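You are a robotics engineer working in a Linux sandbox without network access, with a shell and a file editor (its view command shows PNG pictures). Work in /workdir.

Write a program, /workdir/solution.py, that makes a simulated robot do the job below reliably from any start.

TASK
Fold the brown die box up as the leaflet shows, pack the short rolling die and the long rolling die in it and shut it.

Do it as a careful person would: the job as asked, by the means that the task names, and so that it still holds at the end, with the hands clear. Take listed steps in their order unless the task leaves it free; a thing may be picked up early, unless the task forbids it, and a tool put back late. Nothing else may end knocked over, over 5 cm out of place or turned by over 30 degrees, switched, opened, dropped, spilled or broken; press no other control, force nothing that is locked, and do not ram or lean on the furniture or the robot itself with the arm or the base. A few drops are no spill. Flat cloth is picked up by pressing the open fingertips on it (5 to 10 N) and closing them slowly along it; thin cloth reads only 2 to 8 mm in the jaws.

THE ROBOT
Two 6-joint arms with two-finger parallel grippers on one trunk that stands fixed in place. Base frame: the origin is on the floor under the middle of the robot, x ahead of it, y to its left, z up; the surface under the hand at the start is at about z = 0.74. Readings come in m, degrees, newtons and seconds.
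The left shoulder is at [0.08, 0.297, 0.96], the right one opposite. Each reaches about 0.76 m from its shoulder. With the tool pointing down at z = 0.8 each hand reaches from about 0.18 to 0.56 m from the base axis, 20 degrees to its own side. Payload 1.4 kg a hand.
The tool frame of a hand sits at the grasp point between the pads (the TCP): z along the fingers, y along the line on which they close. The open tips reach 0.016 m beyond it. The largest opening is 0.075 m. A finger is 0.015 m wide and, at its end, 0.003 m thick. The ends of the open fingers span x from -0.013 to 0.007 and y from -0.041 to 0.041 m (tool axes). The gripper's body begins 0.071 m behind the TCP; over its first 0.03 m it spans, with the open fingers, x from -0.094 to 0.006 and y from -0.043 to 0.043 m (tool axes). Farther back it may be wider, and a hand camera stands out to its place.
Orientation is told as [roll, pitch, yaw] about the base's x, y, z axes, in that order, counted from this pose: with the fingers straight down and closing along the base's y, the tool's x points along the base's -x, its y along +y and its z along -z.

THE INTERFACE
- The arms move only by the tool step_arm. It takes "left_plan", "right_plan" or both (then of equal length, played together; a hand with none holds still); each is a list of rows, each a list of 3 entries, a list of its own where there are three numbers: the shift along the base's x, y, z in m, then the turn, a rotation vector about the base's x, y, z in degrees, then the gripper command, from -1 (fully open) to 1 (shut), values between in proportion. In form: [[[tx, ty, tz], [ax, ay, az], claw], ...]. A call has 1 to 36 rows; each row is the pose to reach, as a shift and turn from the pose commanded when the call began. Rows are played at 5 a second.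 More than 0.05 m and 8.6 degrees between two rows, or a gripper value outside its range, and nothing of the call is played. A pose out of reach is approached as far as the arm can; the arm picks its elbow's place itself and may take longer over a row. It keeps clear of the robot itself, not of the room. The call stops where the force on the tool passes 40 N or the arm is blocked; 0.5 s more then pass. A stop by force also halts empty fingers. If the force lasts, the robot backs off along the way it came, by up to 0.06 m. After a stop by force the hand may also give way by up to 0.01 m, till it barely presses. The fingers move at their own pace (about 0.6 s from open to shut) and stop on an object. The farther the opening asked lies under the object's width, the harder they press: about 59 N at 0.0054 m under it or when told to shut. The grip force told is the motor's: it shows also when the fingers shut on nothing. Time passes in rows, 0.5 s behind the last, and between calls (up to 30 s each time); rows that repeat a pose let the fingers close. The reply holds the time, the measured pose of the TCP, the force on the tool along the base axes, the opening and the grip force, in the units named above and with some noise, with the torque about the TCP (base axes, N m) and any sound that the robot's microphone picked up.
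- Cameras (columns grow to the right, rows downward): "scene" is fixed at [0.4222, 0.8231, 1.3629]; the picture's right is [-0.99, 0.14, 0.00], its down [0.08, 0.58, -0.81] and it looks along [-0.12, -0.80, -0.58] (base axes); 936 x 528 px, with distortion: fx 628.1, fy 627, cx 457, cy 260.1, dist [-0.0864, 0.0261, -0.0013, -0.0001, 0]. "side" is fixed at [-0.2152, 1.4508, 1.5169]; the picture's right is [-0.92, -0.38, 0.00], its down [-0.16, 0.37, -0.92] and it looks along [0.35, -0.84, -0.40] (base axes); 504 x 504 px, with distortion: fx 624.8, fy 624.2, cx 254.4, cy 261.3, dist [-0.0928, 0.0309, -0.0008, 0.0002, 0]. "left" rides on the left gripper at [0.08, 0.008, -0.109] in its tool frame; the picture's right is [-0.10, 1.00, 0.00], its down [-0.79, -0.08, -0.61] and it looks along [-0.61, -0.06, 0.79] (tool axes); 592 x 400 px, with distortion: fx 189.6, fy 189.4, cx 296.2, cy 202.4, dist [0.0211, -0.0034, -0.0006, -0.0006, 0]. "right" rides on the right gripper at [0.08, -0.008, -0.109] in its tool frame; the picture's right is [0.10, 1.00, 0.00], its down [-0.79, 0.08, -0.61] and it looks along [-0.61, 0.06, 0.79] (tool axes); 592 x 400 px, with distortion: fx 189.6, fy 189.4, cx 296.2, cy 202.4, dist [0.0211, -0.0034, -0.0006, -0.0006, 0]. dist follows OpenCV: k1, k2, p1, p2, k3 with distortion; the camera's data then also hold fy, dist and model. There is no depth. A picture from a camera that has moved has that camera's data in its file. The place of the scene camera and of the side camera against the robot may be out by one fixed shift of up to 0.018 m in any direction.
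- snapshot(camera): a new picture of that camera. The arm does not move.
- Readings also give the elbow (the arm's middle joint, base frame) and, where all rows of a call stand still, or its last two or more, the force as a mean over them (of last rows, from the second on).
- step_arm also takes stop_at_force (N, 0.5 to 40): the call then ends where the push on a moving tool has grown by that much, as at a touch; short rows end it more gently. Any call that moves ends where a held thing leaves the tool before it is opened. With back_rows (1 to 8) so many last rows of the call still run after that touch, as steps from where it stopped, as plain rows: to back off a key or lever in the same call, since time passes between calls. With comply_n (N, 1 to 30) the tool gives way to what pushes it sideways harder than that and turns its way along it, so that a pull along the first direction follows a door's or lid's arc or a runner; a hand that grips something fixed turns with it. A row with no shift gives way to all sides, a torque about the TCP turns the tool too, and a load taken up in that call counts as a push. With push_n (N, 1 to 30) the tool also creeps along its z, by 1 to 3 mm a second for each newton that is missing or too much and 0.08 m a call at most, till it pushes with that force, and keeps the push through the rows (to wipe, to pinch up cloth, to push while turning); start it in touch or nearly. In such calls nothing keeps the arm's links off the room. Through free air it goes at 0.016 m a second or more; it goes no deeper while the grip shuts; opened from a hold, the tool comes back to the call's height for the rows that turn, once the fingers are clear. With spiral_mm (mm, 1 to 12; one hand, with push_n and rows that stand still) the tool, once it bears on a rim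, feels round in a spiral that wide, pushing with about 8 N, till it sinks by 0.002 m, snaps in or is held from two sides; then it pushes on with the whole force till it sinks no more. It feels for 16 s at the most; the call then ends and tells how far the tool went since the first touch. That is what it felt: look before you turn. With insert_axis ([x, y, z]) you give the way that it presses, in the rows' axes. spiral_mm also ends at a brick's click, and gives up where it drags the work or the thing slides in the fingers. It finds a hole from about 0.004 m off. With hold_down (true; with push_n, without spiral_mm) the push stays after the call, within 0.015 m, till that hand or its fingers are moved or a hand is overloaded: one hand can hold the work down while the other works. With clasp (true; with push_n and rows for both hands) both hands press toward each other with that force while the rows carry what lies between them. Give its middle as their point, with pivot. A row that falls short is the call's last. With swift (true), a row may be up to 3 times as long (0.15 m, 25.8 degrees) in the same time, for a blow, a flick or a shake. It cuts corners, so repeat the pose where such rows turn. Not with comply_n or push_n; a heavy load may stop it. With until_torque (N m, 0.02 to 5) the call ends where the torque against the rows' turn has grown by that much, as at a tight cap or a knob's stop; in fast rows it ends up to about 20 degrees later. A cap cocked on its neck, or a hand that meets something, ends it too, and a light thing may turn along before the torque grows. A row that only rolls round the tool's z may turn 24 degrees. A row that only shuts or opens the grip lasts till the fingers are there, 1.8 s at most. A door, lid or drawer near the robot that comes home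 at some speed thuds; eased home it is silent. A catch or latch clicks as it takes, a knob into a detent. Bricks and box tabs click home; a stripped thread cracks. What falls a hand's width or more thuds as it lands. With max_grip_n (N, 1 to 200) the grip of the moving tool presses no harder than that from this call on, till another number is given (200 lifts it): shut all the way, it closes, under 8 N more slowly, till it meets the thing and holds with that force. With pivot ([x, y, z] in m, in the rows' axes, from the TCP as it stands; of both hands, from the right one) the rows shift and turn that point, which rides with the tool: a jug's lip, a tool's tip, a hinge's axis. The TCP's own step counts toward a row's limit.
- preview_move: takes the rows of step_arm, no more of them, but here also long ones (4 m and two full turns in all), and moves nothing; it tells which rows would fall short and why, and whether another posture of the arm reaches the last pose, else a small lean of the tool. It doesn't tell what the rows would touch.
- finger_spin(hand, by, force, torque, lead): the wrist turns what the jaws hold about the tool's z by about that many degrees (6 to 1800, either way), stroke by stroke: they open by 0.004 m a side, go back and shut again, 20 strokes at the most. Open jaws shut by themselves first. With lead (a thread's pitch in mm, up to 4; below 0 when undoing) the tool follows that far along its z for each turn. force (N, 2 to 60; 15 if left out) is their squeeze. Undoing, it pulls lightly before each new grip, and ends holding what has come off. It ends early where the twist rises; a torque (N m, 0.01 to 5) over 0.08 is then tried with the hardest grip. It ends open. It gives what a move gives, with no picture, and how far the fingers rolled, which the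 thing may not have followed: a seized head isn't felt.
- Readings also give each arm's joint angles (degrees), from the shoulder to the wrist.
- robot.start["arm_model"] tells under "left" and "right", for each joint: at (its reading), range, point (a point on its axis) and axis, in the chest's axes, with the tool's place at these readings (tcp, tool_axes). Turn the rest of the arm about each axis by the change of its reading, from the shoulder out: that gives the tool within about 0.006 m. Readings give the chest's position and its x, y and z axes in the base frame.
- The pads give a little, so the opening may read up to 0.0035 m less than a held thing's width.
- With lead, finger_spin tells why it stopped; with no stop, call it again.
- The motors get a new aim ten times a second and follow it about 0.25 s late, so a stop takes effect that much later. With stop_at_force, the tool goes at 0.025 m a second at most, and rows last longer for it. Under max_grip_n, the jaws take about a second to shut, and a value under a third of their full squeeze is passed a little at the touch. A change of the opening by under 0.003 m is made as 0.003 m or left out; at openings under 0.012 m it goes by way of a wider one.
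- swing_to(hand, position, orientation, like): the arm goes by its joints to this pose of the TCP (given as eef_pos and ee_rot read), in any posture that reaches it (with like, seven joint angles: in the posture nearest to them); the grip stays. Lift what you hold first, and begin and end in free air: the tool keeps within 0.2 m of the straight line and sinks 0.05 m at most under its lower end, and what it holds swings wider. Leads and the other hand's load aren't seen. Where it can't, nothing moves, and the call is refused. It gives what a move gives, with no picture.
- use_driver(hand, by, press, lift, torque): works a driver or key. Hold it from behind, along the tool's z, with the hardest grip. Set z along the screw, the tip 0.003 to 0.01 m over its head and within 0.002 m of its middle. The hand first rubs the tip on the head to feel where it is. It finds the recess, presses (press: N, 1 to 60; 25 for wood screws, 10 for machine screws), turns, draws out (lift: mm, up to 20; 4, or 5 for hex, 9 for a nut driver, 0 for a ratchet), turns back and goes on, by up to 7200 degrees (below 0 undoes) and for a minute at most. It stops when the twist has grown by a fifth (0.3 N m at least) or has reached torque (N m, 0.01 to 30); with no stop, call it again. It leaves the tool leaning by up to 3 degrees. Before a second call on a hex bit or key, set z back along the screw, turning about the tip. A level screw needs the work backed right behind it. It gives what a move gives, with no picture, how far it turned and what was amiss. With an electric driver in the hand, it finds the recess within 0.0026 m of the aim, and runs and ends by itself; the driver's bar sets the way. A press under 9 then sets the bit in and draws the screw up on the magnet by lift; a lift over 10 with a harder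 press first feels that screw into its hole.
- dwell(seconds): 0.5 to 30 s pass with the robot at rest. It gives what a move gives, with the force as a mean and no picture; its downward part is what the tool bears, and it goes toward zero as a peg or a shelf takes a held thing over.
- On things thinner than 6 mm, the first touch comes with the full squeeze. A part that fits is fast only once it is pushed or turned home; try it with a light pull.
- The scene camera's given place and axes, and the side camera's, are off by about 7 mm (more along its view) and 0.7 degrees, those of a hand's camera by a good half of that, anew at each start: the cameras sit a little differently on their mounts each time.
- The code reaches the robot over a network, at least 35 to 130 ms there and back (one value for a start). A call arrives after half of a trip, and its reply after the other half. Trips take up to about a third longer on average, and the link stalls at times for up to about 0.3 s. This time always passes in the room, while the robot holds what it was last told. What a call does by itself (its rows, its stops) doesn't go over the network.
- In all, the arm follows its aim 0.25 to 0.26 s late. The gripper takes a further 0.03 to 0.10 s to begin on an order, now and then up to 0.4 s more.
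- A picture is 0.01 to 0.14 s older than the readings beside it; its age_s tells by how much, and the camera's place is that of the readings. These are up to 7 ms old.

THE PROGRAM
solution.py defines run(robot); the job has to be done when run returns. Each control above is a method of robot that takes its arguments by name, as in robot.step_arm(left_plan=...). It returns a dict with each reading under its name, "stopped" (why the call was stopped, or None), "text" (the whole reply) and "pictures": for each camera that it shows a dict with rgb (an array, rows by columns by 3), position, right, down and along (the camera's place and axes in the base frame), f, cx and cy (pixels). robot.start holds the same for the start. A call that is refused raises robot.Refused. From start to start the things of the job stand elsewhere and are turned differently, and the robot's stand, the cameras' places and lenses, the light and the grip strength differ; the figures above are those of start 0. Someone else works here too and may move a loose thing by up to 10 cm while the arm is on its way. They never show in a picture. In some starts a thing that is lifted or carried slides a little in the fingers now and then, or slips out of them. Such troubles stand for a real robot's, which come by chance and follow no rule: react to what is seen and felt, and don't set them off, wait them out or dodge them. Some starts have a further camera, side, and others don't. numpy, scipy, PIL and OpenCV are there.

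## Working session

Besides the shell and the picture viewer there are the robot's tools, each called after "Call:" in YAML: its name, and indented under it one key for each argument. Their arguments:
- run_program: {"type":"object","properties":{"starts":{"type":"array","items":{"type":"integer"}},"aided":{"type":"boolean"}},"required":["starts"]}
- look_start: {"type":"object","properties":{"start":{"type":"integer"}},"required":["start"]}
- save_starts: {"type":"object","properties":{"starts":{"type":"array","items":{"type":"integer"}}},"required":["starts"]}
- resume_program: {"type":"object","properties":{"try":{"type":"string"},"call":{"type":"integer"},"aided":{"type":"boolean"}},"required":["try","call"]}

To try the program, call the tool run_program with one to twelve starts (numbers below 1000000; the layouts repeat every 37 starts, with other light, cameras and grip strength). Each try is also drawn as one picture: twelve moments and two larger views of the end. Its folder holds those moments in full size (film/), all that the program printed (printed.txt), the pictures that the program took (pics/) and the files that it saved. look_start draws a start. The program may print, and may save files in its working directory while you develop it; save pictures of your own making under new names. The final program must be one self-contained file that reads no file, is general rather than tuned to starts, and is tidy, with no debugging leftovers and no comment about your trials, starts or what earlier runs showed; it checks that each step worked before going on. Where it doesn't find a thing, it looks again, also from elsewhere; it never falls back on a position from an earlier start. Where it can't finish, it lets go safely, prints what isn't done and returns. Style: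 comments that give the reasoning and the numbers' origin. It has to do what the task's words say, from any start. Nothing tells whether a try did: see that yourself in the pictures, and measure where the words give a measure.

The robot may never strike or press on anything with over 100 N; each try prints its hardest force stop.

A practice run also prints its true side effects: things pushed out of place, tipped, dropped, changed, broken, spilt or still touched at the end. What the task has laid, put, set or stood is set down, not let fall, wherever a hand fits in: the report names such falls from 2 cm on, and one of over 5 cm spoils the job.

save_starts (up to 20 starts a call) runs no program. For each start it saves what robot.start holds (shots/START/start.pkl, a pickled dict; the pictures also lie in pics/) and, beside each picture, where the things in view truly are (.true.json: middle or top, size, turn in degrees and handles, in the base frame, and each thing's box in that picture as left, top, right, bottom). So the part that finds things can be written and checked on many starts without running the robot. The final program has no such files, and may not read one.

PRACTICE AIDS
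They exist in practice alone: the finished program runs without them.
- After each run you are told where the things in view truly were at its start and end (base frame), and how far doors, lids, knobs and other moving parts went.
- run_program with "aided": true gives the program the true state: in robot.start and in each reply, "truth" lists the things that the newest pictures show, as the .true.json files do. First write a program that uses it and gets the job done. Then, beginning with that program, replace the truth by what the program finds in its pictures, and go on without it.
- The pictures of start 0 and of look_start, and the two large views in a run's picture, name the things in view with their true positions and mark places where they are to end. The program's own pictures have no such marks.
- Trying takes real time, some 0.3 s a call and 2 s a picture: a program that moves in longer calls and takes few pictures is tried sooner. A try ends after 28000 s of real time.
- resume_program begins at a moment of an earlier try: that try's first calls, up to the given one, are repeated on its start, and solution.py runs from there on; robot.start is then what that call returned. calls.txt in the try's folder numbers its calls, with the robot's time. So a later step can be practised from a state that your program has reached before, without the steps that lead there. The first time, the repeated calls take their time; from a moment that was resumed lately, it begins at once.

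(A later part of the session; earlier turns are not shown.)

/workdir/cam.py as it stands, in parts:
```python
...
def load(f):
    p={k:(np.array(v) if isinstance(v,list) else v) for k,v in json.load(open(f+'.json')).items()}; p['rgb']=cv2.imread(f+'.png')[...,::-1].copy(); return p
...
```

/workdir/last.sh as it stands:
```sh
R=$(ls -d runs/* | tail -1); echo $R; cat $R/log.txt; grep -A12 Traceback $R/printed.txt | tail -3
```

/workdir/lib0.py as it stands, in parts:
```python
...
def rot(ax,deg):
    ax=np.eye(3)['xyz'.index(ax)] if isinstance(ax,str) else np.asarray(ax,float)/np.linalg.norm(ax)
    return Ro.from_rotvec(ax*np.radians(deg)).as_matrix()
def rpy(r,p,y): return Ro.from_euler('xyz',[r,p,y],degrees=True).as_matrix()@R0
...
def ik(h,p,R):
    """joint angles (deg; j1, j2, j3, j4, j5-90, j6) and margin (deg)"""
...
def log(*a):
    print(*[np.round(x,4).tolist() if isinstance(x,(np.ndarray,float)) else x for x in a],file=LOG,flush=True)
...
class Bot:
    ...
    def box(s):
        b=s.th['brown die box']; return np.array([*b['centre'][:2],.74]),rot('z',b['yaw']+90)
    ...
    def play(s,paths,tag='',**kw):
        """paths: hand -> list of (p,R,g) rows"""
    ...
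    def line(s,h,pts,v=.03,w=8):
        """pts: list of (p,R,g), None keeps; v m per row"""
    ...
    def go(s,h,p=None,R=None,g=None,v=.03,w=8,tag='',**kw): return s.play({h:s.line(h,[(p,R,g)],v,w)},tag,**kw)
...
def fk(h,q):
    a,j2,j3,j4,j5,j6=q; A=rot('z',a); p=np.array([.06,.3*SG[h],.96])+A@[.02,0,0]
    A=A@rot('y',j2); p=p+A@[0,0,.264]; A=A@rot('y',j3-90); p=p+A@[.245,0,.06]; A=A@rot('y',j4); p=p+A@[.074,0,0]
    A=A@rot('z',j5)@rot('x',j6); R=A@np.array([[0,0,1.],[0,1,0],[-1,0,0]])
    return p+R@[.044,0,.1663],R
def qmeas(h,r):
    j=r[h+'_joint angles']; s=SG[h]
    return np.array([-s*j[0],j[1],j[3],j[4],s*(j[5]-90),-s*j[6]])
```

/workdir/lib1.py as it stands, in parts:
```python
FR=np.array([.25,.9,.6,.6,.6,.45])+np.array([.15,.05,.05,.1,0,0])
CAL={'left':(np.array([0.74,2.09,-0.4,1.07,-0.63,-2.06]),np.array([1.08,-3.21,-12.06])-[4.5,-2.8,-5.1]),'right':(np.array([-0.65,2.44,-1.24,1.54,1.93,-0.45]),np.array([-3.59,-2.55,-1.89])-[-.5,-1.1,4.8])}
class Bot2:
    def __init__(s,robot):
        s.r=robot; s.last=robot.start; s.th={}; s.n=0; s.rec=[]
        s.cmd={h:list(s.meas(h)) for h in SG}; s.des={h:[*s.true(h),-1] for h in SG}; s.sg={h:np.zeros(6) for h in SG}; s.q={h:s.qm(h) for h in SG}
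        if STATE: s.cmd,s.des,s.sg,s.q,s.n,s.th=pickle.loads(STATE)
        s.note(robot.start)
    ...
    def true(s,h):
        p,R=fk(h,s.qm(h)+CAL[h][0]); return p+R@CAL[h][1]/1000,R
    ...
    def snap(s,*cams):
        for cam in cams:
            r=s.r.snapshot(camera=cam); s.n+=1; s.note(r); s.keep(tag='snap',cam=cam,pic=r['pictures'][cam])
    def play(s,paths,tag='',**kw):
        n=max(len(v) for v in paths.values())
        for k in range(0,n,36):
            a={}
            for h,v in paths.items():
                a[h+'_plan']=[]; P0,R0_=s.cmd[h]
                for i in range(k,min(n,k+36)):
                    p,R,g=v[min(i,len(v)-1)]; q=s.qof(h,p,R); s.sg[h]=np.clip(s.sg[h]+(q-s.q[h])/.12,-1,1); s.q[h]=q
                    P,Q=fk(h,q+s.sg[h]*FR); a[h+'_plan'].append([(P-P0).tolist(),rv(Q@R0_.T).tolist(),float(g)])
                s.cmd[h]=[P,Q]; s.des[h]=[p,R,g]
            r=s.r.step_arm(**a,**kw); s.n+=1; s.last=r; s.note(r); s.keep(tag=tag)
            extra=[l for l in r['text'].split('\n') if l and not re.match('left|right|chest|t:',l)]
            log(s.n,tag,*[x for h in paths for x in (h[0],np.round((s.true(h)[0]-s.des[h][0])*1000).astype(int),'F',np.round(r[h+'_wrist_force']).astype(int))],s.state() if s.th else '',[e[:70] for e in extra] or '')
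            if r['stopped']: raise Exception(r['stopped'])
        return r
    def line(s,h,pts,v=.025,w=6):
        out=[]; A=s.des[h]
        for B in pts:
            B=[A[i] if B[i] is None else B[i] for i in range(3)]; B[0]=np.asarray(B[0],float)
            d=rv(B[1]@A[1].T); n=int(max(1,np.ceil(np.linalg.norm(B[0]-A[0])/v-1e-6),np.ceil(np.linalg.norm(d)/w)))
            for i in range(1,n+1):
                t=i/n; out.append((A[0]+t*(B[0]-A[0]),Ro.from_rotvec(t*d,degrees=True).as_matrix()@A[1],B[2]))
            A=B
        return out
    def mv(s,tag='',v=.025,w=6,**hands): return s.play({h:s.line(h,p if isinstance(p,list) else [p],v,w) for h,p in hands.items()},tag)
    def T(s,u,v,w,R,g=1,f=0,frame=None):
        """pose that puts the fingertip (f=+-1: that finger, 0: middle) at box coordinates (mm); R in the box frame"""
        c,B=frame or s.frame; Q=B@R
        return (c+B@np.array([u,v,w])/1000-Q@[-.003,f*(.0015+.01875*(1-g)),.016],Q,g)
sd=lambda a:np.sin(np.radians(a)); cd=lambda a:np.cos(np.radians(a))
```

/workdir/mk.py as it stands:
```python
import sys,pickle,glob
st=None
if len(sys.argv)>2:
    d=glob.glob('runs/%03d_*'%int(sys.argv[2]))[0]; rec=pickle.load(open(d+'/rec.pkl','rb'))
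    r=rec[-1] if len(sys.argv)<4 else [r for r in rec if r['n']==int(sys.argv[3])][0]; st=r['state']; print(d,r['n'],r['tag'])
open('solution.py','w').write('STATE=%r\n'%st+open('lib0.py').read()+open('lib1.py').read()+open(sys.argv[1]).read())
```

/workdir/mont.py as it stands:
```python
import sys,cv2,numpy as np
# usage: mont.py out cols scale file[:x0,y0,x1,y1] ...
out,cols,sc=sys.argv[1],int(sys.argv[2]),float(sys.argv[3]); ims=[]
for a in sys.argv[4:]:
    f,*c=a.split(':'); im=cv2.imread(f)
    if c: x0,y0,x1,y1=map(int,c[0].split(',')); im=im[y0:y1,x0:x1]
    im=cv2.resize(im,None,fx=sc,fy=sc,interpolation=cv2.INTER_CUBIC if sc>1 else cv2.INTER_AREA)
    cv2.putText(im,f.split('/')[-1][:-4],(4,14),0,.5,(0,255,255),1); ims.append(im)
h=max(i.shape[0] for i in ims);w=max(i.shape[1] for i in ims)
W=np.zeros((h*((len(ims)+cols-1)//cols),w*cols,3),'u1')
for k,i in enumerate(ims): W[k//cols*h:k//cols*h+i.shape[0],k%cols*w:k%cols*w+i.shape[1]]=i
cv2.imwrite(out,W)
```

```bash
cd /workdir; R=runs/007_start22; python3 mont.py v/m.png 3 4 $(ls $R/pics/*left.png | tail -n +2 | head -3| sed 's/$/:290,130,410,230/')
```

```text
(no output)
```

View /workdir/v/m.png

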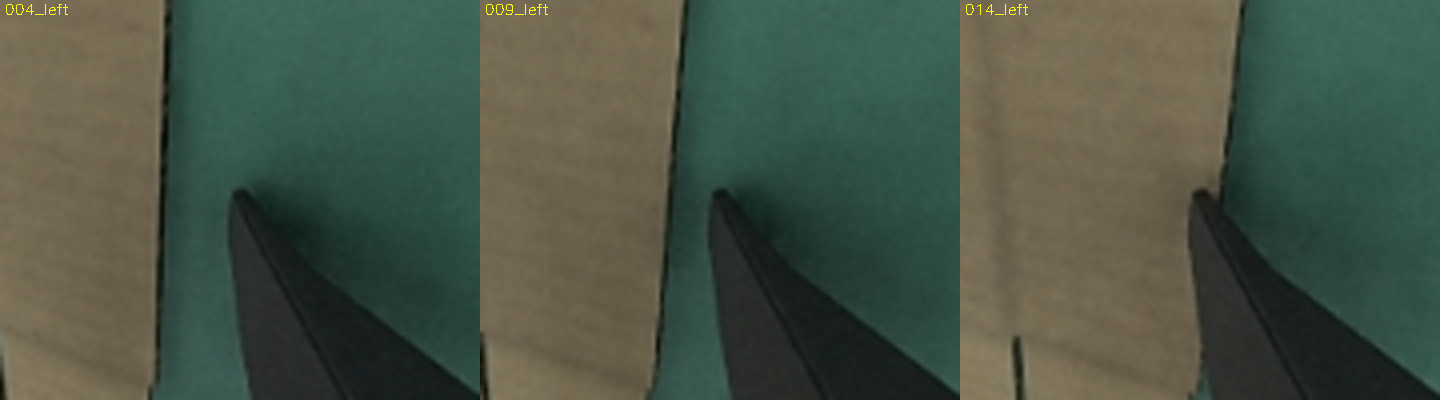

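```bash
cd /workdir; cat >> lib0.py <<'E'
def jac(h,q):
    a,j2,j3,j4,j5,j6=q; A=rot('z',a); o=[np.array([.06,.3*SG[h],.96])]; ax=[A[:,2]]; p=o[0]+A@[.02,0,0]
    o.append(p);ax.append(A[:,1]); A=A@rot('y',j2); p=p+A@[0,0,.264]; o.append(p);ax.append(A[:,1]); A=A@rot('y',j3-90); p=p+A@[.245,0,.06]; o.append(p);ax.append(A[:,1]); A=A@rot('y',j4); p=p+A@[.074,0,0]
    o.append(p);ax.append(A[:,2]); A=A@rot('z',j5); o.append(p);ax.append(A[:,0]); return np.array(o),np.array(ax)
E
python3 - <<'E'
from lib0 import *
X=[];Y=[]
for d in('006','007'):
  for c in pickle.load(open(f'runs/{d}_start22/rec.pkl','rb')):
    if c['tag']=='snap': continue
    for h in SG:
        r=c['r']; qm=qmeas(h,r); qc=ik(h,*c['cmd'][h][:2])[0]; o,ax=jac(h,qm); p=np.array(r[h+'_eef_pos'])
        tau=(np.cross(ax,p-o)@r[h+'_wrist_force']+ax@r[h+'_ft_torque']); X.append(np.radians(qm-qc)); Y.append(tau)
X=np.array(X);Y=np.array(Y)
for j in range(6):
    k=np.polyfit(X[:,j],Y[:,j],1); print(j+1,np.round(k,2),np.std(Y[:,j]-np.polyval(k,X[:,j])).round(3),Y[:,j].std().round(3))
print(np.c_[np.degrees(X[-30::2]),Y[-30::2]].round(2))
E
```

```text
1 [ 4.651e+01 -3.000e-02] 0.403 0.523
2 [30.52 -0.06] 0.813 1.019
3 [92.28  0.13] 1.001 1.326
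4 [7.82 0.13] 0.963 0.98
5 [12.99  0.02] 0.213 0.26
6 [7.85 0.01] 0.079 0.099
[[-0.6  -0.97 -0.77  0.79  0.98 -0.03 -0.43 -0.71 -0.3   0.03 -0.3  -0.07]
 [-0.   -1.52 -0.35  1.42  0.08 -0.03 -0.2  -1.67 -0.42  0.23 -0.42 -0.16]
 [ 1.09 -1.64  0.86  2.71 -0.06  0.4   0.76 -1.02  1.54  1.27 -0.2   0.11]
 [ 1.38 -1.96  1.04  3.31  0.61  0.54  1.61 -1.27  1.63  1.43  0.12  0.25]
 [ 1.65 -2.08  0.94  4.2   1.18  0.67  1.16 -1.22  2.17  1.81 -0.08  0.18]
 [ 1.42 -2.22  0.76  4.66  2.15  0.79  1.26 -0.78  1.97  1.54  0.17  0.22]
 [ 0.33  0.13  0.39  2.11  1.59  0.45 -0.56  0.51  1.95  1.25 -0.21 -0.06]
 [ 0.33  0.67  0.61  1.5   1.54  0.46  0.35  1.03  1.27  0.62  0.4   0.12]
 [ 0.34  1.07  0.44  0.8   1.25  0.51  1.11  1.19 -0.38 -0.52  0.96  0.11]
 [ 0.2   0.95  0.56 -0.47  0.95  0.39  0.08  1.06  0.59  0.06  0.39  0.18]
 [ 0.32  1.03  0.48 -0.55  0.81  0.55  0.03  1.43  0.16 -0.37  0.56  0.13]
 [ 0.32  0.9   0.74 -0.51  0.49  0.61  0.16  1.42  0.76  0.03  0.47  0.21]
 [ 0.37  1.09  0.69 -0.68  0.07  0.72 -0.09  0.85  0.35 -0.05  0.25  0.11]
 [ 0.37 -0.8   0.65 -0.4  -0.42  0.38 -0.27  0.29  1.76  1.05 -0.25  0.23]
 [ 0.31 -1.05  0.78 -0.45 -0.63  0.38 -0.2   0.35  1.07  0.57 -0.14  0.16]]
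```

```bash
cd /workdir; cat > e1.py <<'E'
def run(robot):
    b=Bot(robot)
    for P,R in (([.36,.16,.757],rpy(0,0,0)),([.36,.14,.755],rpy(-35,0,0))):
        P=np.array(P)
        b.go('left',P+[0,0,.04],R,1)
        for d in ([0,0,-5],[0,0,-15],[0,0,-25],[0,0,-35],[10,0,-35],[18,0,-35],[0,0,-35],[-10,0,-35],[-18,0,-35],[0,0,-35],[0,10,-35],[0,18,-35],[0,0,-35],[0,-10,-35],[0,-18,-35],[0,0,-35],[0,0,-25],[0,0,-15],[0,0,-5],[0,0,30]):
            rows=b.line('left',[(P+np.array(d)/1000,None,None)],.006); b.play({'left':rows+rows[-1:]*4},str(d))
E
cat lib0.py e1.py > solution.py
```

```text
(no output)
```

Call:
run_program:
  starts: [22]

```text
start 22: the program ran to its end; ended at 82 s after 42 calls; force stops 0; side effects: none; picture: runs/008_start22/film.png
truly, at the start (base frame, m): brown die box middle [0.362, -0.063, 0.741], turned -86.0 degrees; short rolling die middle [0.464, 0.232, 0.748], turned -105.0 degrees; brown die box inside top [0.364, -0.063, 0.743], turned -86.0 degrees; long rolling die middle [0.285, -0.327, 0.748], turned -23.0 degrees; brown die box left side middle [0.355, 0.04, 0.741], turned to -0.0 degrees (shut 90.0, open 0.0); brown die box left front ear middle [0.272, 0.033, 0.741], turned to -0.0 degrees (shut 90.0, open 0.0); brown die box left back ear middle [0.437, 0.046, 0.741], turned to 0.0 degrees (shut 90.0, open 0.0); brown die box front wall middle [0.279, -0.07, 0.741], turned to -0.0 degrees (shut 90.0, open 0.0); brown die box right front ear middle [0.288, -0.172, 0.741], turned to -0.0 degrees (shut 90.0, open 0.0); brown die box right side middle [0.37, -0.166, 0.741], turned to -0.0 degrees (shut 90.0, open 0.0); brown die box wall top middle [0.25, -0.072, 0.741], turned to -0.0 degrees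 (shut 90.0, open 0.0); brown die box back wall middle [0.446, -0.057, 0.741], turned to -0.0 degrees (shut 90.0, open 0.0); brown die box left lid wing middle [0.519, 0.039, 0.741], turned to 0.0 degrees (shut 90.0, open 0.0); brown die box inner wall middle [0.22, -0.074, 0.741], turned to -0.0 degrees (shut 90.0, open 0.0); brown die box right back ear middle [0.453, -0.16, 0.741], turned to 0.0 degrees (shut 90.0, open 0.0); brown die box lid middle [0.523, -0.051, 0.741], turned to -0.0 degrees (shut 90.0, open 0.0)
truly, at the end (base frame, m): brown die box middle [0.362, -0.063, 0.741], turned -86.0 degrees; short rolling die middle [0.464, 0.232, 0.748], turned -105.0 degrees; brown die box inside top [0.364, -0.063, 0.743], turned -86.0 degrees; long rolling die middle [0.285, -0.327, 0.748], turned -23.0 degrees; brown die box left side middle [0.355, 0.04, 0.741], turned to -0.0 degrees (shut 90.0, open 0.0); brown die box left back ear middle [0.437, 0.046, 0.741], turned to 0.0 degrees (shut 90.0, open 0.0); brown die box left front ear middle [0.272, 0.033, 0.741], turned to -0.0 degrees (shut 90.0, open 0.0); brown die box left lid wing middle [0.519, 0.039, 0.741], turned to 0.0 degrees (shut 90.0, open 0.0); brown die box back wall middle [0.446, -0.057, 0.741], turned to -0.0 degrees (shut 90.0, open 0.0); brown die box front wall middle [0.279, -0.07, 0.741], turned to -0.0 degrees (shut 90.0, open 0.0); brown die box wall top middle [0.25, -0.072, 0.741], turned to -0.0 degrees (shut 90.0, open 0.0); brown die box lid middle [0.523, -0.051, 0.741], turned to -0.0 degrees (shut 90.0, open 0.0); brown die box inner wall middle [0.22, -0.074, 0.741], turned to -0.0 degrees (shut 90.0, open 0.0); brown die box right front ear middle [0.288, -0.172,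 0.741], turned to -0.0 degrees (shut 90.0, open 0.0); brown die box right side middle [0.37, -0.166, 0.741], turned to -0.0 degrees (shut 90.0, open 0.0); brown die box right back ear middle [0.453, -0.16, 0.741], turned to 0.0 degrees (shut 90.0, open 0.0)
truly, parts that move: brown die box left side turns from 90 (shut) to 0 (open) degrees: -0 at the start, -0 to -0 on the way, -0 at the end; brown die box left front ear turns from 90 (shut) to 0 (open) degrees: -0 at the start, -0 to -0 on the way, -0 at the end; brown die box left back ear turns from 90 (shut) to 0 (open) degrees: 0 at the start, 0 to 0 on the way, 0 at the end; brown die box front wall turns from 90 (shut) to 0 (open) degrees: -0 at the start, -0 to -0 on the way, -0 at the end; brown die box right front ear turns from 90 (shut) to 0 (open) degrees: -0 at the start, -0 to -0 on the way, -0 at the end; brown die box right side turns from 90 (shut) to 0 (open) degrees: -0 at the start, -0 to -0 on the way, -0 at the end; brown die box wall top turns from 90 (shut) to 0 (open) degrees: -0 at the start, -0 to -0 on the way, -0 at the end; brown die box back wall turns from 90 (shut) to 0 (open) degrees: -0 at the start, -0 to -0 on the way, -0 at the end
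```

```bash
cd /workdir; python3 - <<'E'
from lib0 import *
X=[];Y=[];h='left'
for c in pickle.load(open(f'runs/008_start22/rec.pkl','rb')):
    r=c['r']
    if 'left_mean force' not in r: continue
    qm=qmeas(h,r); qc=ik(h,*c['cmd'][h][:2])[0]; o,ax=jac(h,qm); p=np.array(r[h+'_eef_pos']); F=np.array(r['left_mean force'])
    tip=p+rpy(*r[h+'_ee_rot'])@[-.003,0,.016]
    tau=np.cross(ax,tip-o)@F; X.append(np.radians(qm-qc)); Y.append(tau)
    if len(X)<21: print(c['tag'],p,F.round(1),r['left_ft_torque'],(qm-qc).round(1),tau.round(1))
X=np.array(X);Y=np.array(Y)
for j in range(6):
    k=np.polyfit(X[:,j],Y[:,j],1); print(j+1,np.round(k,2),np.std(Y[:,j]-np.polyval(k,X[:,j])).round(3),Y[:,j].std().round(3))
E
```

```text
[0, 0, -5] [0.3621 0.1593 0.7577] [ 0.2 -0.5  2.3] [0.09, 0.03, 0.05] [-0.2 -1.1 -0.   0.5  0.4 -0.3] [-0.1 -0.8 -0.5 -0.  -0.1 -0. ]
[0, 0, -15] [0.3622 0.1594 0.7548] [-2.4  0.5  8.8] [0.1, -0.1, 0.04] [-0.2 -2.1 -0.3  1.7  0.4 -0.3] [-0.2 -2.2 -0.3  0.9 -0.2  0. ]
[0, 0, -25] [0.3623 0.1593 0.7541] [-4.5  1.6 14.8] [0.1, -0.12, 0.04] [-0.2 -3.4 -0.4  3.3  0.3 -0.2] [-0.2 -3.6 -0.2  1.7 -0.3  0.1]
[0, 0, -35] [0.3621 0.1591 0.7532] [-5.1  1.9 19.6] [0.08, -0.13, 0.08] [-0.2 -4.5 -1.1  5.6  0.3 -0.2] [-0.1 -5.  -0.6  2.1 -0.3  0.1]
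[10, 0, -35] [0.363  0.1599 0.7531] [-5.5  1.7 18.8] [0.11, -0.08, 0.08] [-0.2 -4.4 -0.5  6.6 -0.4 -0.2] [-0.2 -4.7 -0.3  2.3 -0.4  0.1]
[18, 0, -35] [0.3638 0.1604 0.7531] [-6.4  1.6 17.4] [0.11, -0.09, 0.05] [-0.3 -4.  -0.7  8.  -1.  -0.3] [-0.4 -4.   0.3  2.6 -0.5  0.1]
[0, 0, -35] [0.3621 0.1584 0.7532] [ 3.6  0.4 18.2] [0.1, 0.18, -0.02] [ 0.3 -4.  -1.9  6.4 -1.   0.5] [ 0.6 -6.5 -4.  -0.1 -0.   0. ]
[-10, 0, -35] [0.3614 0.158  0.7534] [ 4.4  2.  18.6] [-0.01, 0.16, -0.08] [ 0.7 -4.1 -2.5  5.4 -0.9  1. ] [ 1.2 -6.6 -4.3 -0.3  0.3  0.1]
[-18, 0, -35] [0.3605 0.1575 0.7535] [ 4.4  2.2 19.9] [0.04, 0.13, -0.08] [ 1.  -4.2 -2.7  4.4 -0.5  1.2] [ 1.3 -7.  -4.5 -0.3  0.3  0.1]
[0, 0, -35] [0.3617 0.1581 0.7532] [-4.1  2.9 18.6] [0.05, -0.1, 0.02] [ 0.  -4.5 -1.2  5.6 -0.5  0.3] [ 0.3 -4.8 -0.7  2.  -0.1  0.1]
[0, 10, -35] [0.3627 0.1611 0.7532] [ 1.7 -2.1 18.1] [0.19, 0.12, 0.02] [-0.5 -4.  -2.1  6.  -1.4 -0.4] [-0.4 -6.2 -3.7  0.1 -0.6 -0.1]
[0, 18, -35] [0.363  0.1626 0.7533] [ 2.5 -3.4 17.9] [0.18, 0.12, -0.03] [-0.8 -3.8 -2.4  5.8 -3.  -0.7] [-0.7 -6.4 -4.2 -0.2 -0.8 -0.2]
[0, 0, -35] [0.3621 0.1588 0.7532] [-3.5  4.2 18.5] [-0.11, -0.04, -0.04] [ 0.7 -4.3 -1.3  5.7 -1.9  0.9] [ 0.8 -4.8 -0.7  1.9  0.1  0.1]
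[0, -10, -35] [0.3619 0.1569 0.7532] [-3.4  5.3 18.9] [-0.1, -0.05, 0.01] [ 1.2 -4.4 -1.1  6.2 -0.2  1.3] [ 1.1 -4.8 -0.6  2.1  0.3  0.2]
[0, -18, -35] [0.3619 0.1557 0.7533] [-3.2  6.4 19. ] [-0.08, -0.04, -0.01] [ 1.5 -4.3 -1.2  7.   1.2  1.6] [ 1.5 -4.8 -0.4  2.2  0.6  0.3]
[0, 0, -35] [0.3627 0.1594 0.7533] [ 3.  -1.5 17.3] [0.16, 0.1, 0.05] [-0.1 -3.8 -2.3  6.9  0.2 -0.1] [-0.  -6.2 -4.  -0.1 -0.3 -0.1]
[0, 0, -25] [0.3627 0.1592 0.7541] [ 4.8 -2.2 12.7] [0.18, 0.11, 0.03] [-0.1 -2.4 -2.2  5.3  0.2 -0.1] [-0.  -5.2 -4.1 -0.8 -0.2 -0.1]
[0, 0, -15] [0.3629 0.1594 0.755 ] [ 5.9 -2.4  7.4] [0.14, 0.07, 0.05] [-0.1 -1.1 -1.9  3.5  0.2 -0.1] [ 0.1 -3.7 -3.8 -1.3 -0.1 -0.1]
[0, 0, -5] [0.3628 0.1596 0.7561] [ 4.7 -2.8  1.1] [0.16, 0.05, 0.0] [ 0.   0.  -1.3  1.5  0.1  0. ] [-0.2 -1.5 -2.5 -1.3 -0.2 -0.1]
[0, 0, 30] [0.3577 0.1606 0.7802] [ 1.4 -0.5 -2.8] [-0.03, -0.08, 0.02] [-0.1  0.9  0.4 -0.7  0.1  0. ] [ 0.   0.6 -0.2 -0.5  0.1 -0. ]
1 [73.33 -0.  ] 0.459 1.434
2 [58.47 -0.97] 1.065 1.92
3 [104.48   0.32] 0.67 1.74
4 [13.54 -0.34] 0.993 1.14
5 [ 8.59 -0.09] 0.479 0.581
6 [ 7.46 -0.02] 0.092 0.133
```

```bash
cd /workdir
python3 - <<'E'
s=open('lib1.py').read()
s=s.replace("s.des={h:[*s.true(h),-1] for","s.des={h:[*s.true(h),-1,np.zeros(3)] for")
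s=s.replace("p,R,g=v[min(i,len(v)-1)];","p,R,g,F=v[min(i,len(v)-1)];")
s=s.replace("P,Q=fk(h,q+s.sg[h]*FR);","o,ax=jac(h,q+CAL[h][0]); dF=np.degrees(np.cross(ax,p+R@[-.003,0,.016]-o)@F/KP)\n                    P,Q=fk(h,q+s.sg[h]*FR+dF);")
s=s.replace("s.des[h]=[p,R,g]","s.des[h]=[p,R,g,F]")
s=s.replace("for i in range(3)]; B[0]","for i in range(4)]; B[0]")
s=s.replace("np.ceil(np.linalg.norm(d)/w)))","np.ceil(np.linalg.norm(d)/w),np.ceil(np.linalg.norm(B[3]-A[3])/2)))")
s=s.replace("@A[1],B[2]))","@A[1],B[2],A[3]+t*(B[3]-A[3])))")
s=s.replace("f=0,frame=None","f=0,F=(0,0,0),frame=None").replace(",.016],Q,g)",",.016],Q,g,B@np.array(F,float))")
s='KP=np.array([80,80,80,10,10,10.])\n'+s
open('lib1.py','w').write(s)
E
cat > e1.py <<'E'
def run(robot):
    b=Bot2(robot); b.frame=b.box(); T=b.T
    Rr=rpy(25,0,0); Rl=rpy(-35,0,0)
    L=lambda v,w,F=(0,0,0),R=Rl: T(0,v,w,R,-1,1,F)
    b.mv(right=T(0,-50,30,Rr),left=L(140,30))
    b.mv('down',.005,right=[T(0,-50,3,Rr),T(0,-50,3,Rr,F=(0,0,-9))],left=[L(140,1),L(140,1,(0,0,-1.5))])
    b.snap('left')
    b.mv('slide',.002,left=L(129,1,(0,-2,-1.5)))
    b.mv('push',.002,left=L(129,1,(0,-4,-1)))
    b.snap('left')
    for a in (5,10,20,30,45,60,75,90):
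        r=52 if a<25 else 44; f=4 if a<15 else 0
        b.mv('a%d'%a,.003,left=L(76.5+r*cd(a),1+r*sd(a),(0,-f*cd(a),-f*sd(a))))
        if a in(10,45,90): b.snap('left')
E
python3 mk.py e1.py
```

```text
(no output)
```

Call:
run_program:
  starts: [22]
  aided: true

```text
start 22: the program ran to its end; ended at 20 s after 17 calls; force stops 0; side effects: die box is still touched; picture: runs/009_start22/film.png
truly, at the start (base frame, m): brown die box middle [0.362, -0.063, 0.741], turned -86.0 degrees; short rolling die middle [0.464, 0.232, 0.748], turned -105.0 degrees; brown die box inside top [0.364, -0.063, 0.743], turned -86.0 degrees; long rolling die middle [0.285, -0.327, 0.748], turned -23.0 degrees; brown die box left side middle [0.355, 0.04, 0.741], turned to -0.0 degrees (shut 90.0, open 0.0); brown die box left front ear middle [0.272, 0.033, 0.741], turned to -0.0 degrees (shut 90.0, open 0.0); brown die box left back ear middle [0.437, 0.046, 0.741], turned to 0.0 degrees (shut 90.0, open 0.0); brown die box front wall middle [0.279, -0.07, 0.741], turned to -0.0 degrees (shut 90.0, open 0.0); brown die box right front ear middle [0.288, -0.172, 0.741], turned to -0.0 degrees (shut 90.0, open 0.0); brown die box right side middle [0.37, -0.166, 0.741], turned to -0.0 degrees (shut 90.0, open 0.0); brown die box wall top middle [0.25, -0.072, 0.741], turned to -0.0 degrees (shut 90.0, open 0.0); brown die box back wall middle [0.446, -0.057, 0.741], turned to -0.0 degrees (shut 90.0, open 0.0); brown die box left lid wing middle [0.519, 0.039, 0.741], turned to 0.0 degrees (shut 90.0, open 0.0); brown die box inner wall middle [0.22, -0.074, 0.741], turned to -0.0 degrees (shut 90.0, open 0.0); brown die box right back ear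 middle [0.453, -0.16, 0.741], turned to 0.0 degrees (shut 90.0, open 0.0); brown die box lid middle [0.523, -0.051, 0.741], turned to -0.0 degrees (shut 90.0, open 0.0)
truly, at the end (base frame, m): brown die box middle [0.363, -0.063, 0.741], turned -86.0 degrees; short rolling die middle [0.464, 0.232, 0.748], turned -105.0 degrees; brown die box inside top [0.364, -0.063, 0.743], turned -86.0 degrees; long rolling die middle [0.285, -0.327, 0.748], turned -23.0 degrees; brown die box right side middle [0.37, -0.166, 0.741], turned to 0.0 degrees (shut 90.0, open 0.0); brown die box right front ear middle [0.288, -0.172, 0.742], turned to 0.0 degrees (shut 90.0, open 0.0); brown die box left side middle [0.355, 0.04, 0.742], turned to 0.8 degrees (shut 90.0, open 0.0); brown die box front wall middle [0.279, -0.07, 0.742], turned to 0.0 degrees (shut 90.0, open 0.0); brown die box right back ear middle [0.453, -0.16, 0.741], turned to 0.0 degrees (shut 90.0, open 0.0); brown die box back wall middle [0.446, -0.057, 0.741], turned to 0.0 degrees (shut 90.0, open 0.0); brown die box left front ear middle [0.272, 0.033, 0.742], turned to -0.0 degrees (shut 90.0, open 0.0); brown die box wall top middle [0.25, -0.072, 0.742], turned to -0.0 degrees (shut 90.0, open 0.0); brown die box left back ear middle [0.437, 0.046, 0.742], turned to 0.0 degrees (shut 90.0, open 0.0); brown die box inner wall middle [0.22, -0.074, 0.742], turned to -0.0 degrees (shut 90.0, open 0.0); brown die box right lid wing middle [0.533, -0.141, 0.742], turned to 0.0 degrees (shut 90.0, open 0.0); brown die box lid middle [0.523, -0.051, 0.742], turned to -0.0 degrees (shut 90.0, open 0.0)
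truly, parts that move: brown die box left side turns from 90 (shut) to 0 (open) degrees: -0 at the start, -0 to 1 on the way, 0.8 at the end; brown die box left front ear turns from 90 (shut) to 0 (open) degrees: -0 at the start, -0 to -0 on the way, -0 at the end; brown die box left back ear turns from 90 (shut) to 0 (open) degrees: 0 at the start, 0 to 0 on the way, 0 at the end; brown die box front wall turns from 90 (shut) to 0 (open) degrees: -0 at the start, -0 to -0 on the way, 0 at the end; brown die box right front ear turns from 90 (shut) to 0 (open) degrees: -0 at the start, -0 to -0 on the way, 0 at the end; brown die box right side turns from 90 (shut) to 0 (open) degrees: -0 at the start, -0 to -0 on the way, 0 at the end; brown die box wall top turns from 90 (shut) to 0 (open) degrees: -0 at the start, -0 to -0 on the way, -0 at the end; brown die box back wall turns from 90 (shut) to 0 (open) degrees: -0 at the start, -0 to -0 on the way, 0 at the end
```

```bash
cd /workdir; sh last.sh;  R=$(ls -d runs/* | tail -1); python3 mont.py v/m.png 3 2 $(ls $R/pics/*left.png | tail -n +2 | sed 's/$/:200,60,460,260/')
```

```text
runs/009_start22
1  r [-6, 0, 0] F [-4, -1, 3] l [0, 0, -1] F [-1, -1, 2]  box [0.362, -0.063, 0.741] y-86.0 t0 
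2 down r [-7, -2, -4] F [-1, 0, 12] l [-1, 2, -2] F [0, 0, 5]  box [0.362, -0.063, 0.741] y-86.0 t0 
4 slide l [-1, 0, -2] F [-5, 6, 6]  box [0.362, -0.063, 0.741] y-86.0 t0 
5 push l [0, -1, -1] F [-4, 7, 3]  box [0.363, -0.063, 0.741] y-86.0 t0 
7 a5 l [0, 0, -3] F [0, 3, -4] Ls=1 box [0.363, -0.063, 0.741] y-86.0 t0 
8 a10 l [0, -7, 2] F [1, 1, -3] Ls=1 box [0.363, -0.063, 0.741] y-86.0 t0 
10 a20 l [1, -2, 1] F [0, 0, -2] Ls=1 box [0.363, -0.063, 0.741] y-86.0 t0 
11 a30 l [0, 0, 0] F [0, 2, -2] Ls=1 box [0.363, -0.063, 0.741] y-86.0 t0 
12 a45 l [-2, -1, -1] F [-1, 1, -4] Ls=1 box [0.363, -0.063, 0.741] y-86.0 t0 
14 a60 l [-1, -1, 0] F [0, 1, -3] Ls=1 box [0.363, -0.063, 0.741] y-86.0 t0 
15 a75 l [-1, -1, -1] F [-4, 3, 1] Ls=1 box [0.363, -0.063, 0.741] y-86.0 t0 
16 a90 l [-2, 1, -2] F [-3, 4, 1] Ls=1 box [0.363, -0.063, 0.741] y-86.0 t0 
```

View /workdir/v/m.png

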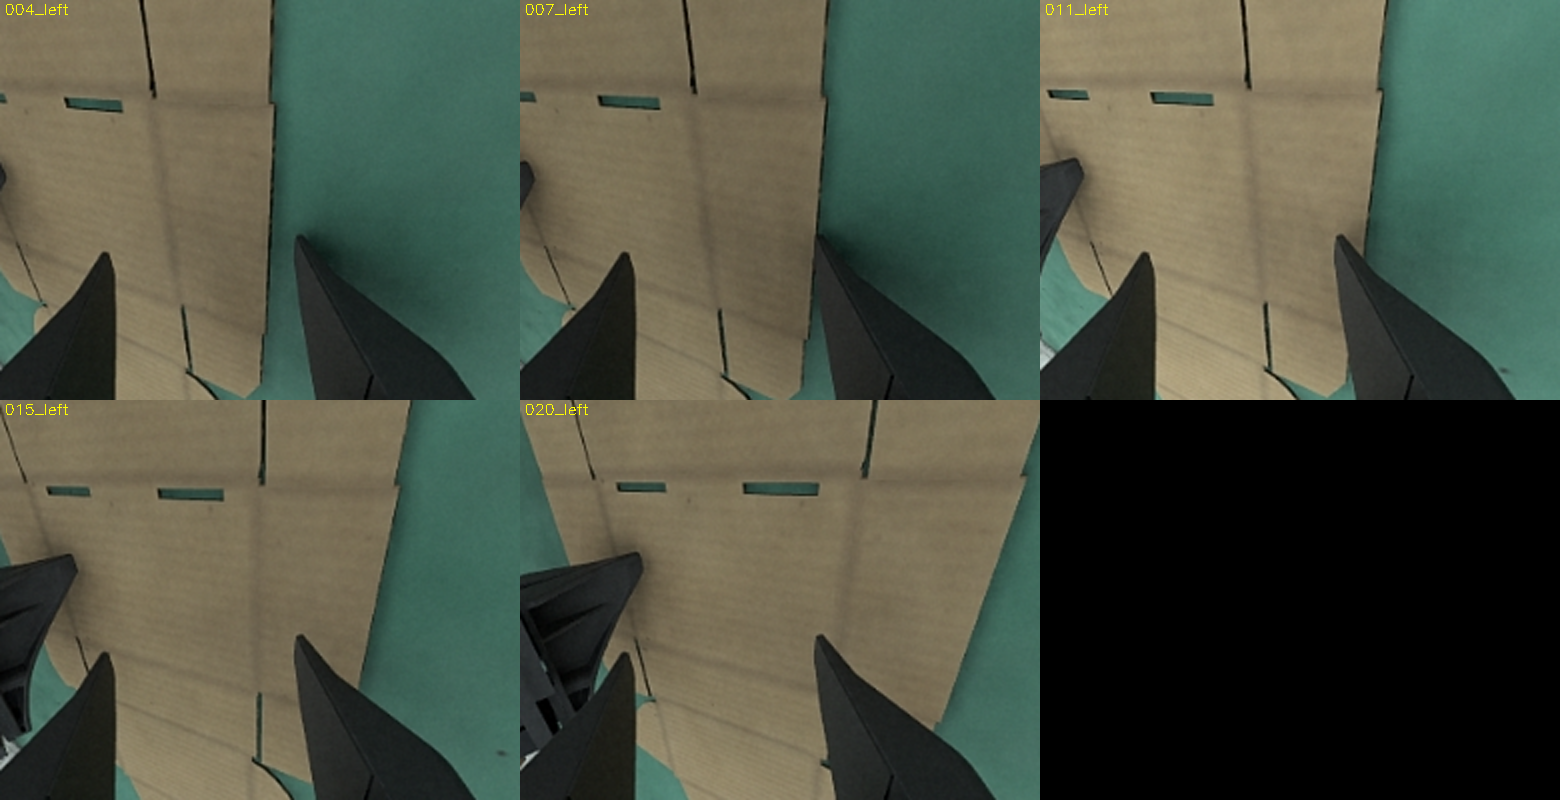

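```bash
cd /workdir; cat > e1.py <<'E'
def run(robot):
    b=Bot2(robot); b.frame=b.box(); T=b.T
    Rr=rpy(25,0,0)
    b.mv(right=T(0,-50,30,Rr),left=T(0,140,30,rpy(0,0,0),-1,1))
    b.mv('down',.005,right=[T(0,-50,3,Rr),T(0,-50,0,Rr,F=(0,0,-20))])
    for f,tilt in ((4,15),(4,0),(4,52),(8,52),(8,35),(8,15),(8,0),(12,15),(12,35)):
        b.frame=b.box(); log('TRY',f,tilt)
        L=lambda v,w,F=(0,0,0): T(0,v,w,rpy(-tilt,0,0),-1,1,F)
        b.mv('down',.008,left=[L(138,20),L(138,0),L(138,0,(0,0,-1.5))])
        b.mv('slide',.003,left=[L(129,0,(0,-2,-1.5)),L(129,0,(0,-f,-1))],right=T(0,-50,0,Rr,F=(0,f/2,-20)))
        for a in (2,4,7,11,16):
            r=52.5; b.mv('a%d'%a,.003,left=L(76.5+r*cd(a),r*sd(a),(0,-f*cd(a),-f*sd(a))))
        b.snap('left')
        if b.th['brown die box left side']['now']>10: break
        b.mv('up',left=[L(125,25),L(138,25)],right=T(0,-50,0,Rr,F=(0,0,-20)))
E
python3 mk.py e1.py
```

```text
(no output)
```

Call:
run_program:
  starts: [22]
  aided: true

```text
start 22: the program ran to its end; ended at 102 s after 83 calls; force stops 0; side effects: die box is still touched; picture: runs/010_start22/film.png
truly, at the start (base frame, m): brown die box middle [0.362, -0.063, 0.741], turned -86.0 degrees; short rolling die middle [0.464, 0.232, 0.748], turned -105.0 degrees; brown die box inside top [0.364, -0.063, 0.743], turned -86.0 degrees; long rolling die middle [0.285, -0.327, 0.748], turned -23.0 degrees; brown die box left side middle [0.355, 0.04, 0.741], turned to -0.0 degrees (shut 90.0, open 0.0); brown die box left front ear middle [0.272, 0.033, 0.741], turned to -0.0 degrees (shut 90.0, open 0.0); brown die box left back ear middle [0.437, 0.046, 0.741], turned to 0.0 degrees (shut 90.0, open 0.0); brown die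 box front wall middle [0.279, -0.07, 0.741], turned to -0.0 degrees (shut 90.0, open 0.0); brown die box right front ear middle [0.288, -0.172, 0.741], turned to -0.0 degrees (shut 90.0, open 0.0); brown die box right side middle [0.37, -0.166, 0.741], turned to -0.0 degrees (shut 90.0, open 0.0); brown die box wall top middle [0.25, -0.072, 0.741], turned to -0.0 degrees (shut 90.0, open 0.0); brown die box back wall middle [0.446, -0.057, 0.741], turned to -0.0 degrees (shut 90.0, open 0.0); brown die box left lid wing middle [0.519, 0.039, 0.741], turned to 0.0 degrees (shut 90.0, open 0.0); brown die box inner wall middle [0.22, -0.074, 0.741], turned to -0.0 degrees (shut 90.0, open 0.0); brown die box right back ear middle [0.453, -0.16, 0.741], turned to 0.0 degrees (shut 90.0, open 0.0); brown die box lid middle [0.523, -0.051, 0.741], turned to -0.0 degrees (shut 90.0, open 0.0)
truly, at the end (base frame, m): brown die box middle [0.363, -0.063, 0.741], turned -86.0 degrees; short rolling die middle [0.464, 0.232, 0.748], turned -105.0 degrees; brown die box inside top [0.364, -0.063, 0.743], turned -86.0 degrees; long rolling die middle [0.285, -0.327, 0.748], turned -23.0 degrees; brown die box right side middle [0.37, -0.166, 0.742], turned to 0.1 degrees (shut 90.0, open 0.0); brown die box left side middle [0.355, 0.04, 0.742], turned to 0.4 degrees (shut 90.0, open 0.0); brown die box right front ear middle [0.288, -0.172, 0.742], turned to 0.0 degrees (shut 90.0, open 0.0); brown die box front wall middle [0.28, -0.069, 0.742], turned to 0.0 degrees (shut 90.0, open 0.0); brown die box right back ear middle [0.452, -0.16, 0.742], turned to 0.1 degrees (shut 90.0, open 0.0); brown die box left front ear middle [0.273, 0.033, 0.742], turned to 0.0 degrees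 (shut 90.0, open 0.0); brown die box left back ear middle [0.438, 0.045, 0.742], turned to 0.1 degrees (shut 90.0, open 0.0); brown die box back wall middle [0.446, -0.057, 0.741], turned to 0.1 degrees (shut 90.0, open 0.0); brown die box wall top middle [0.25, -0.072, 0.742], turned to -0.0 degrees (shut 90.0, open 0.0); brown die box inner wall middle [0.22, -0.074, 0.742], turned to -0.0 degrees (shut 90.0, open 0.0); brown die box right lid wing middle [0.533, -0.142, 0.742], turned to 0.0 degrees (shut 90.0, open 0.0); brown die box left lid wing middle [0.52, 0.039, 0.742], turned to -0.0 degrees (shut 90.0, open 0.0)
truly, parts that move: brown die box left side turns from 90 (shut) to 0 (open) degrees: -0 at the start, -0 to 9.1 on the way, 0.4 at the end; brown die box left front ear turns from 90 (shut) to 0 (open) degrees: -0 at the start, -0 to 0.1 on the way, 0 at the end; brown die box left back ear turns from 90 (shut) to 0 (open) degrees: 0 at the start, 0 to 0.1 on the way, 0.1 at the end; brown die box front wall turns from 90 (shut) to 0 (open) degrees: -0 at the start, -0 to -0 on the way, 0 at the end; brown die box right front ear turns from 90 (shut) to 0 (open) degrees: -0 at the start, -0 to -0 on the way, 0 at the end; brown die box right side turns from 90 (shut) to 0 (open) degrees: -0 at the start, -0 to 0.1 on the way, 0.1 at the end; brown die box wall top turns from 90 (shut) to 0 (open) degrees: -0 at the start, -0 to -0 on the way, -0 at the end; brown die box back wall turns from 90 (shut) to 0 (open) degrees: -0 at the start, -0 to 0.1 on the way, 0.1 at the end
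```

```bash
cd /workdir; sh last.sh | cut -c1-130
```

```text
runs/010_start22
1  r [-6, 0, 0] F [-4, -1, 3] l [0, -3, 0] F [-4, 4, 1]  box [0.362, -0.063, 0.741] y-86.0 t0 
2 down r [-7, -1, -3] F [0, -1, 23]  box [0.362, -0.063, 0.741] y-86.0 t0 
TRY 4 15
3 down l [0, 2, -2] F [1, -2, 4]  box [0.362, -0.063, 0.741] y-86.0 t0 
4 slide l [-1, -4, -1] F [-2, 4, 2] r [-7, 0, -3] F [2, -3, 24]  box [0.362, -0.063, 0.741] y-86.0 t0 
5 a2 l [0, -4, 0] F [6, -1, -4] Ls=2 box [0.362, -0.063, 0.741] y-86.0 t0 
6 a4 l [0, -4, 0] F [4, 1, -3] Ls=4 box [0.362, -0.063, 0.741] y-86.0 t0 
7 a7 l [0, -3, -2] F [0, 4, -4] Ls=5 box [0.362, -0.063, 0.741] y-86.0 t0 
8 a11 l [1, -3, -4] F [0, 2, -6] Ls=6 box [0.362, -0.063, 0.741] y-86.0 t0 
9 a16 l [-1, -11, -1] F [0, 1, -3]  box [0.362, -0.063, 0.741] y-86.0 t0 
11 up l [-1, 0, -2] F [4, -4, -2] r [-7, -1, -4] F [1, -1, 21]  box [0.362, -0.063, 0.741] y-86.0 t0 
TRY 4 0
12 down l [-2, 0, 0] F [-2, 2, 5]  box [0.362, -0.063, 0.741] y-86.0 t0 
13 slide l [4, -18, 3] F [-3, 3, 1] r [-7, 0, -3] F [1, -3, 23]  box [0.362, -0.063, 0.741] y-86.0 t0 
14 a2 l [5, -19, 3] F [5, -4, -5]  box [0.362, -0.063, 0.741] y-86.0 t0 
15 a4 l [7, -20, 3] F [0, 0, -4]  box [0.362, -0.063, 0.741] y-86.0 t0 
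16 a7 l [8, -21, 4] F [1, -1, -2]  box [0.362, -0.063, 0.741] y-86.0 t0 
17 a11 l [9, -21, 2] F [0, 0, -2]  box [0.362, -0.063, 0.741] y-86.0 t0 
18 a16 l [8, -20, 2] F [-1, 1, -3]  box [0.362, -0.063, 0.741] y-86.0 t0 
20 up l [1, 3, -3] F [6, -5, -2] r [-7, 0, -3] F [-2, -2, 22]  box [0.362, -0.063, 0.741] y-86.0 t0 
TRY 4 52
21 down l [-3, 2, -2] F [-1, 1, 4]  box [0.362, -0.063, 0.741] y-86.0 t0 
22 slide l [0, 2, -1] F [-1, 7, 5] r [-7, 0, -3] F [-1, -2, 22]  box [0.362, -0.063, 0.741] y-86.0 t0 
23 a2 l [0, 1, -2] F [3, 6, -3]  box [0.362, -0.063, 0.741] y-86.0 t0 
24 a4 l [0, 1, -3] F [2, 4, -2]  box [0.362, -0.063, 0.741] y-86.0 t0 
25 a7 l [0, 0, -3] F [3, 1, -6]  box [0.362, -0.063, 0.741] y-86.0 t0 
26 a11 l [-1, -5, -1] F [-1, 0, -3]  box [0.362, -0.063, 0.741] y-86.0 t0 
27 a16 l [1, -6, 1] F [1, 0, -3]  box [0.362, -0.063, 0.741] y-86.0 t0 
29 up l [-2, 1, -1] F [3, -2, -3] r [-7, -1, -3] F [-1, -2, 22]  box [0.362, -0.063, 0.741] y-86.0 t0 
TRY 8 52
30 down l [-6, 3, -2] F [-4, 1, 7]  box [0.362, -0.063, 0.741] y-86.0 t0 
31 slide l [-2, 0, -1] F [-2, 12, 5] r [-7, 0, -3] F [0, -4, 22]  box [0.363, -0.063, 0.741] y-86.0 t0 
32 a2 l [-1, 0, -1] F [3, 7, -2]  box [0.363, -0.063, 0.741] y-86.0 t0 
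33 a4 l [-1, 0, -1] F [3, 5, -6]  box [0.363, -0.063, 0.741] y-86.0 t0 
34 a7 l [-1, 0, -4] F [4, 5, -6]  box [0.363, -0.063, 0.741] y-86.0 t0 
35 a11 l [-1, 0, -7] F [3, 6, -4] Ls=1 box [0.363, -0.063, 0.741] y-86.0 t0 
36 a16 l [-2, 0, -9] F [-1, 6, -3] Ls=4 box [0.363, -0.063, 0.741] y-86.0 t0 
38 up l [-1, 0, -1] F [5, -3, -6] r [-7, -1, -3] F [1, -1, 22] Ls=1 box [0.363, -0.063, 0.741] y-86.0 t0 
TRY 8 35
39 down l [-3, 1, -2] F [1, 1, 6] Ls=1 box [0.363, -0.063, 0.741] y-86.0 t0 
40 slide l [0, -2, -1] F [-6, 10, 5] r [-7, 0, -3] F [-3, -4, 20]  box [0.363, -0.063, 0.741] y-86.0 t0 
41 a2 l [0, -2, -1] F [-2, 6, -4]  box [0.363, -0.063, 0.741] y-86.0 t0 
42 a4 l [0, -2, -2] F [0, 7, -4]  box [0.363, -0.063, 0.741] y-86.0 t0 
43 a7 l [0, -1, -4] F [0, 4, -6] Ls=2 box [0.363, -0.063, 0.741] y-86.0 t0 
44 a11 l [0, -1, -5] F [3, 5, -4] Ls=4 box [0.363, -0.063, 0.741] y-86.0 t0 
45 a16 l [3, -20, 8] F [-3, 3, -1] Ls=1 box [0.363, -0.063, 0.741] y-86.0 t0 
47 up l [-3, 1, -1] F [4, -2, -2] r [-7, -2, -3] F [-2, -1, 19] Ls=1 box [0.363, -0.063, 0.741] y-86.0 t0 
TRY 8 15
48 down l [-4, 2, -2] F [2, 0, 5] Ls=1 box [0.363, -0.063, 0.741] y-86.0 t0 
49 slide l [0, -4, -1] F [-6, 11, 1] r [-7, 0, -3] F [-2, -3, 20]  box [0.363, -0.063, 0.741] y-86.0 t0 
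50 a2 l [1, -4, 0] F [0, 8, -4] Ls=2 box [0.363, -0.063, 0.741] y-86.0 t0 
51 a4 l [1, -4, -2] F [0, 6, -3] Ls=2 box [0.363, -0.063, 0.741] y-86.0 t0 
52 a7 l [1, -4, -3] F [1, 6, -4] Ls=4 box [0.363, -0.063, 0.741] y-86.0 t0 
53 a11 l [1, -4, -4] F [2, 7, -4] Ls=6 box [0.363, -0.063, 0.741] y-86.0 t0 
54 a16 l [1, -3, -6] F [1, 5, -4] Ls=9 box [0.363, -0.063, 0.741] y-86.0 t0 
56 up l [0, 0, -1] F [7, -5, -3] r [-7, -1, -3] F [2, -1, 20]  box [0.363, -0.063, 0.741] y-86.0 t0 
TRY 8 0
57 down l [-2, -1, 0] F [-1, 1, 4]  box [0.363, -0.063, 0.741] y-86.0 t0 
58 slide l [8, -37, 6] F [-6, 5, 2] r [-7, 0, -3] F [0, -3, 21]  box [0.363, -0.063, 0.741] y-86.0 t0 
59 a2 l [14, -46, 9] F [5, -4, -3]  box [0.363, -0.063, 0.741] y-86.0 t0 
60 a4 l [15, -47, 12] F [-1, 2, -1]  box [0.363, -0.063, 0.741] y-86.0 t0 
61 a7 l [15, -47, 11] F [7, -4, -4]  box [0.363, -0.063, 0.741] y-86.0 t0 
62 a11 l [14, -45, 9] F [0, 1, -1]  box [0.363, -0.063, 0.741] y-86.0 t0 
63 a16 l [15, -45, 6] F [2, -2, -2]  box [0.363, -0.063, 0.741] y-86.0 t0 
65 up l [0, 3, -1] F [8, -6, -3] r [-8, -1, -3] F [-1, -2, 20]  box [0.363, -0.063, 0.741] y-86.0 t0 
TRY 12 15
66 down l [-1, 3, -2] F [0, -1, 4]  box [0.363, -0.063, 0.741] y-86.0 t0 
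67 slide l [0, -6, 0] F [0, 11, 1] r [-7, 1, -3] F [0, -6, 20]  box [0.363, -0.063, 0.741] y-86.0 t0 
68 a2 l [1, -6, 0] F [5, 8, -4]  box [0.363, -0.063, 0.741] y-86.0 t0 
69 a4 l [1, -6, -2] F [0, 10, -4] Ls=1 box [0.363, -0.063, 0.741] y-86.0 t0 
70 a7 l [1, -5, -4] F [-2, 11, -4] Ls=2 box [0.363, -0.063, 0.741] y-86.0 t0 
71 a11 l [0, -5, -7] F [0, 10, -5] Ls=3 box [0.363, -0.063, 0.741] y-86.0 t0 
72 a16 l [0, -4, -9] F [2, 9, -3] Ls=5 box [0.363, -0.063, 0.741] y-86.0 t0 
74 up l [-2, 0, -3] F [-3, 0, -2] r [-7, -2, -3] F [1, 0, 20]  box [0.363, -0.063, 0.741] y-86.0 t0 
TRY 12 35
75 down l [-1, 1, -1] F [0, 0, 6]  box [0.363, -0.063, 0.741] y-86.0 t0 
76 slide l [1, -3, 0] F [-4, 12, 2] r [-7, 1, -3] F [0, -6, 20]  box [0.363, -0.063, 0.741] y-86.0 t0 
77 a2 l [2, -3, 2] F [4, 9, -4] Ls=2 box [0.363, -0.063, 0.741] y-86.0 t0 
78 a4 l [2, -3, 0] F [0, 11, -3] Ls=2 box [0.363, -0.063, 0.741] y-86.0 t0 
79 a7 l [2, -3, -3] F [2, 9, -3] Ls=2 box [0.363, -0.063, 0.741] y-86.0 t0 
80 a11 l [2, -2, -5] F [3, 8, -3] Ls=4 box [0.363, -0.063, 0.741] y-86.0 t0 
81 a16 l [0, -24, 4] F [0, 0, -4]  box [0.363, -0.063, 0.741] y-86.0 t0 
83 up l [-1, 2, -1] F [6, -3, -4] r [-7, -1, -3] F [0, -1, 20]  box [0.363, -0.063, 0.741] y-86.0 t0 
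```

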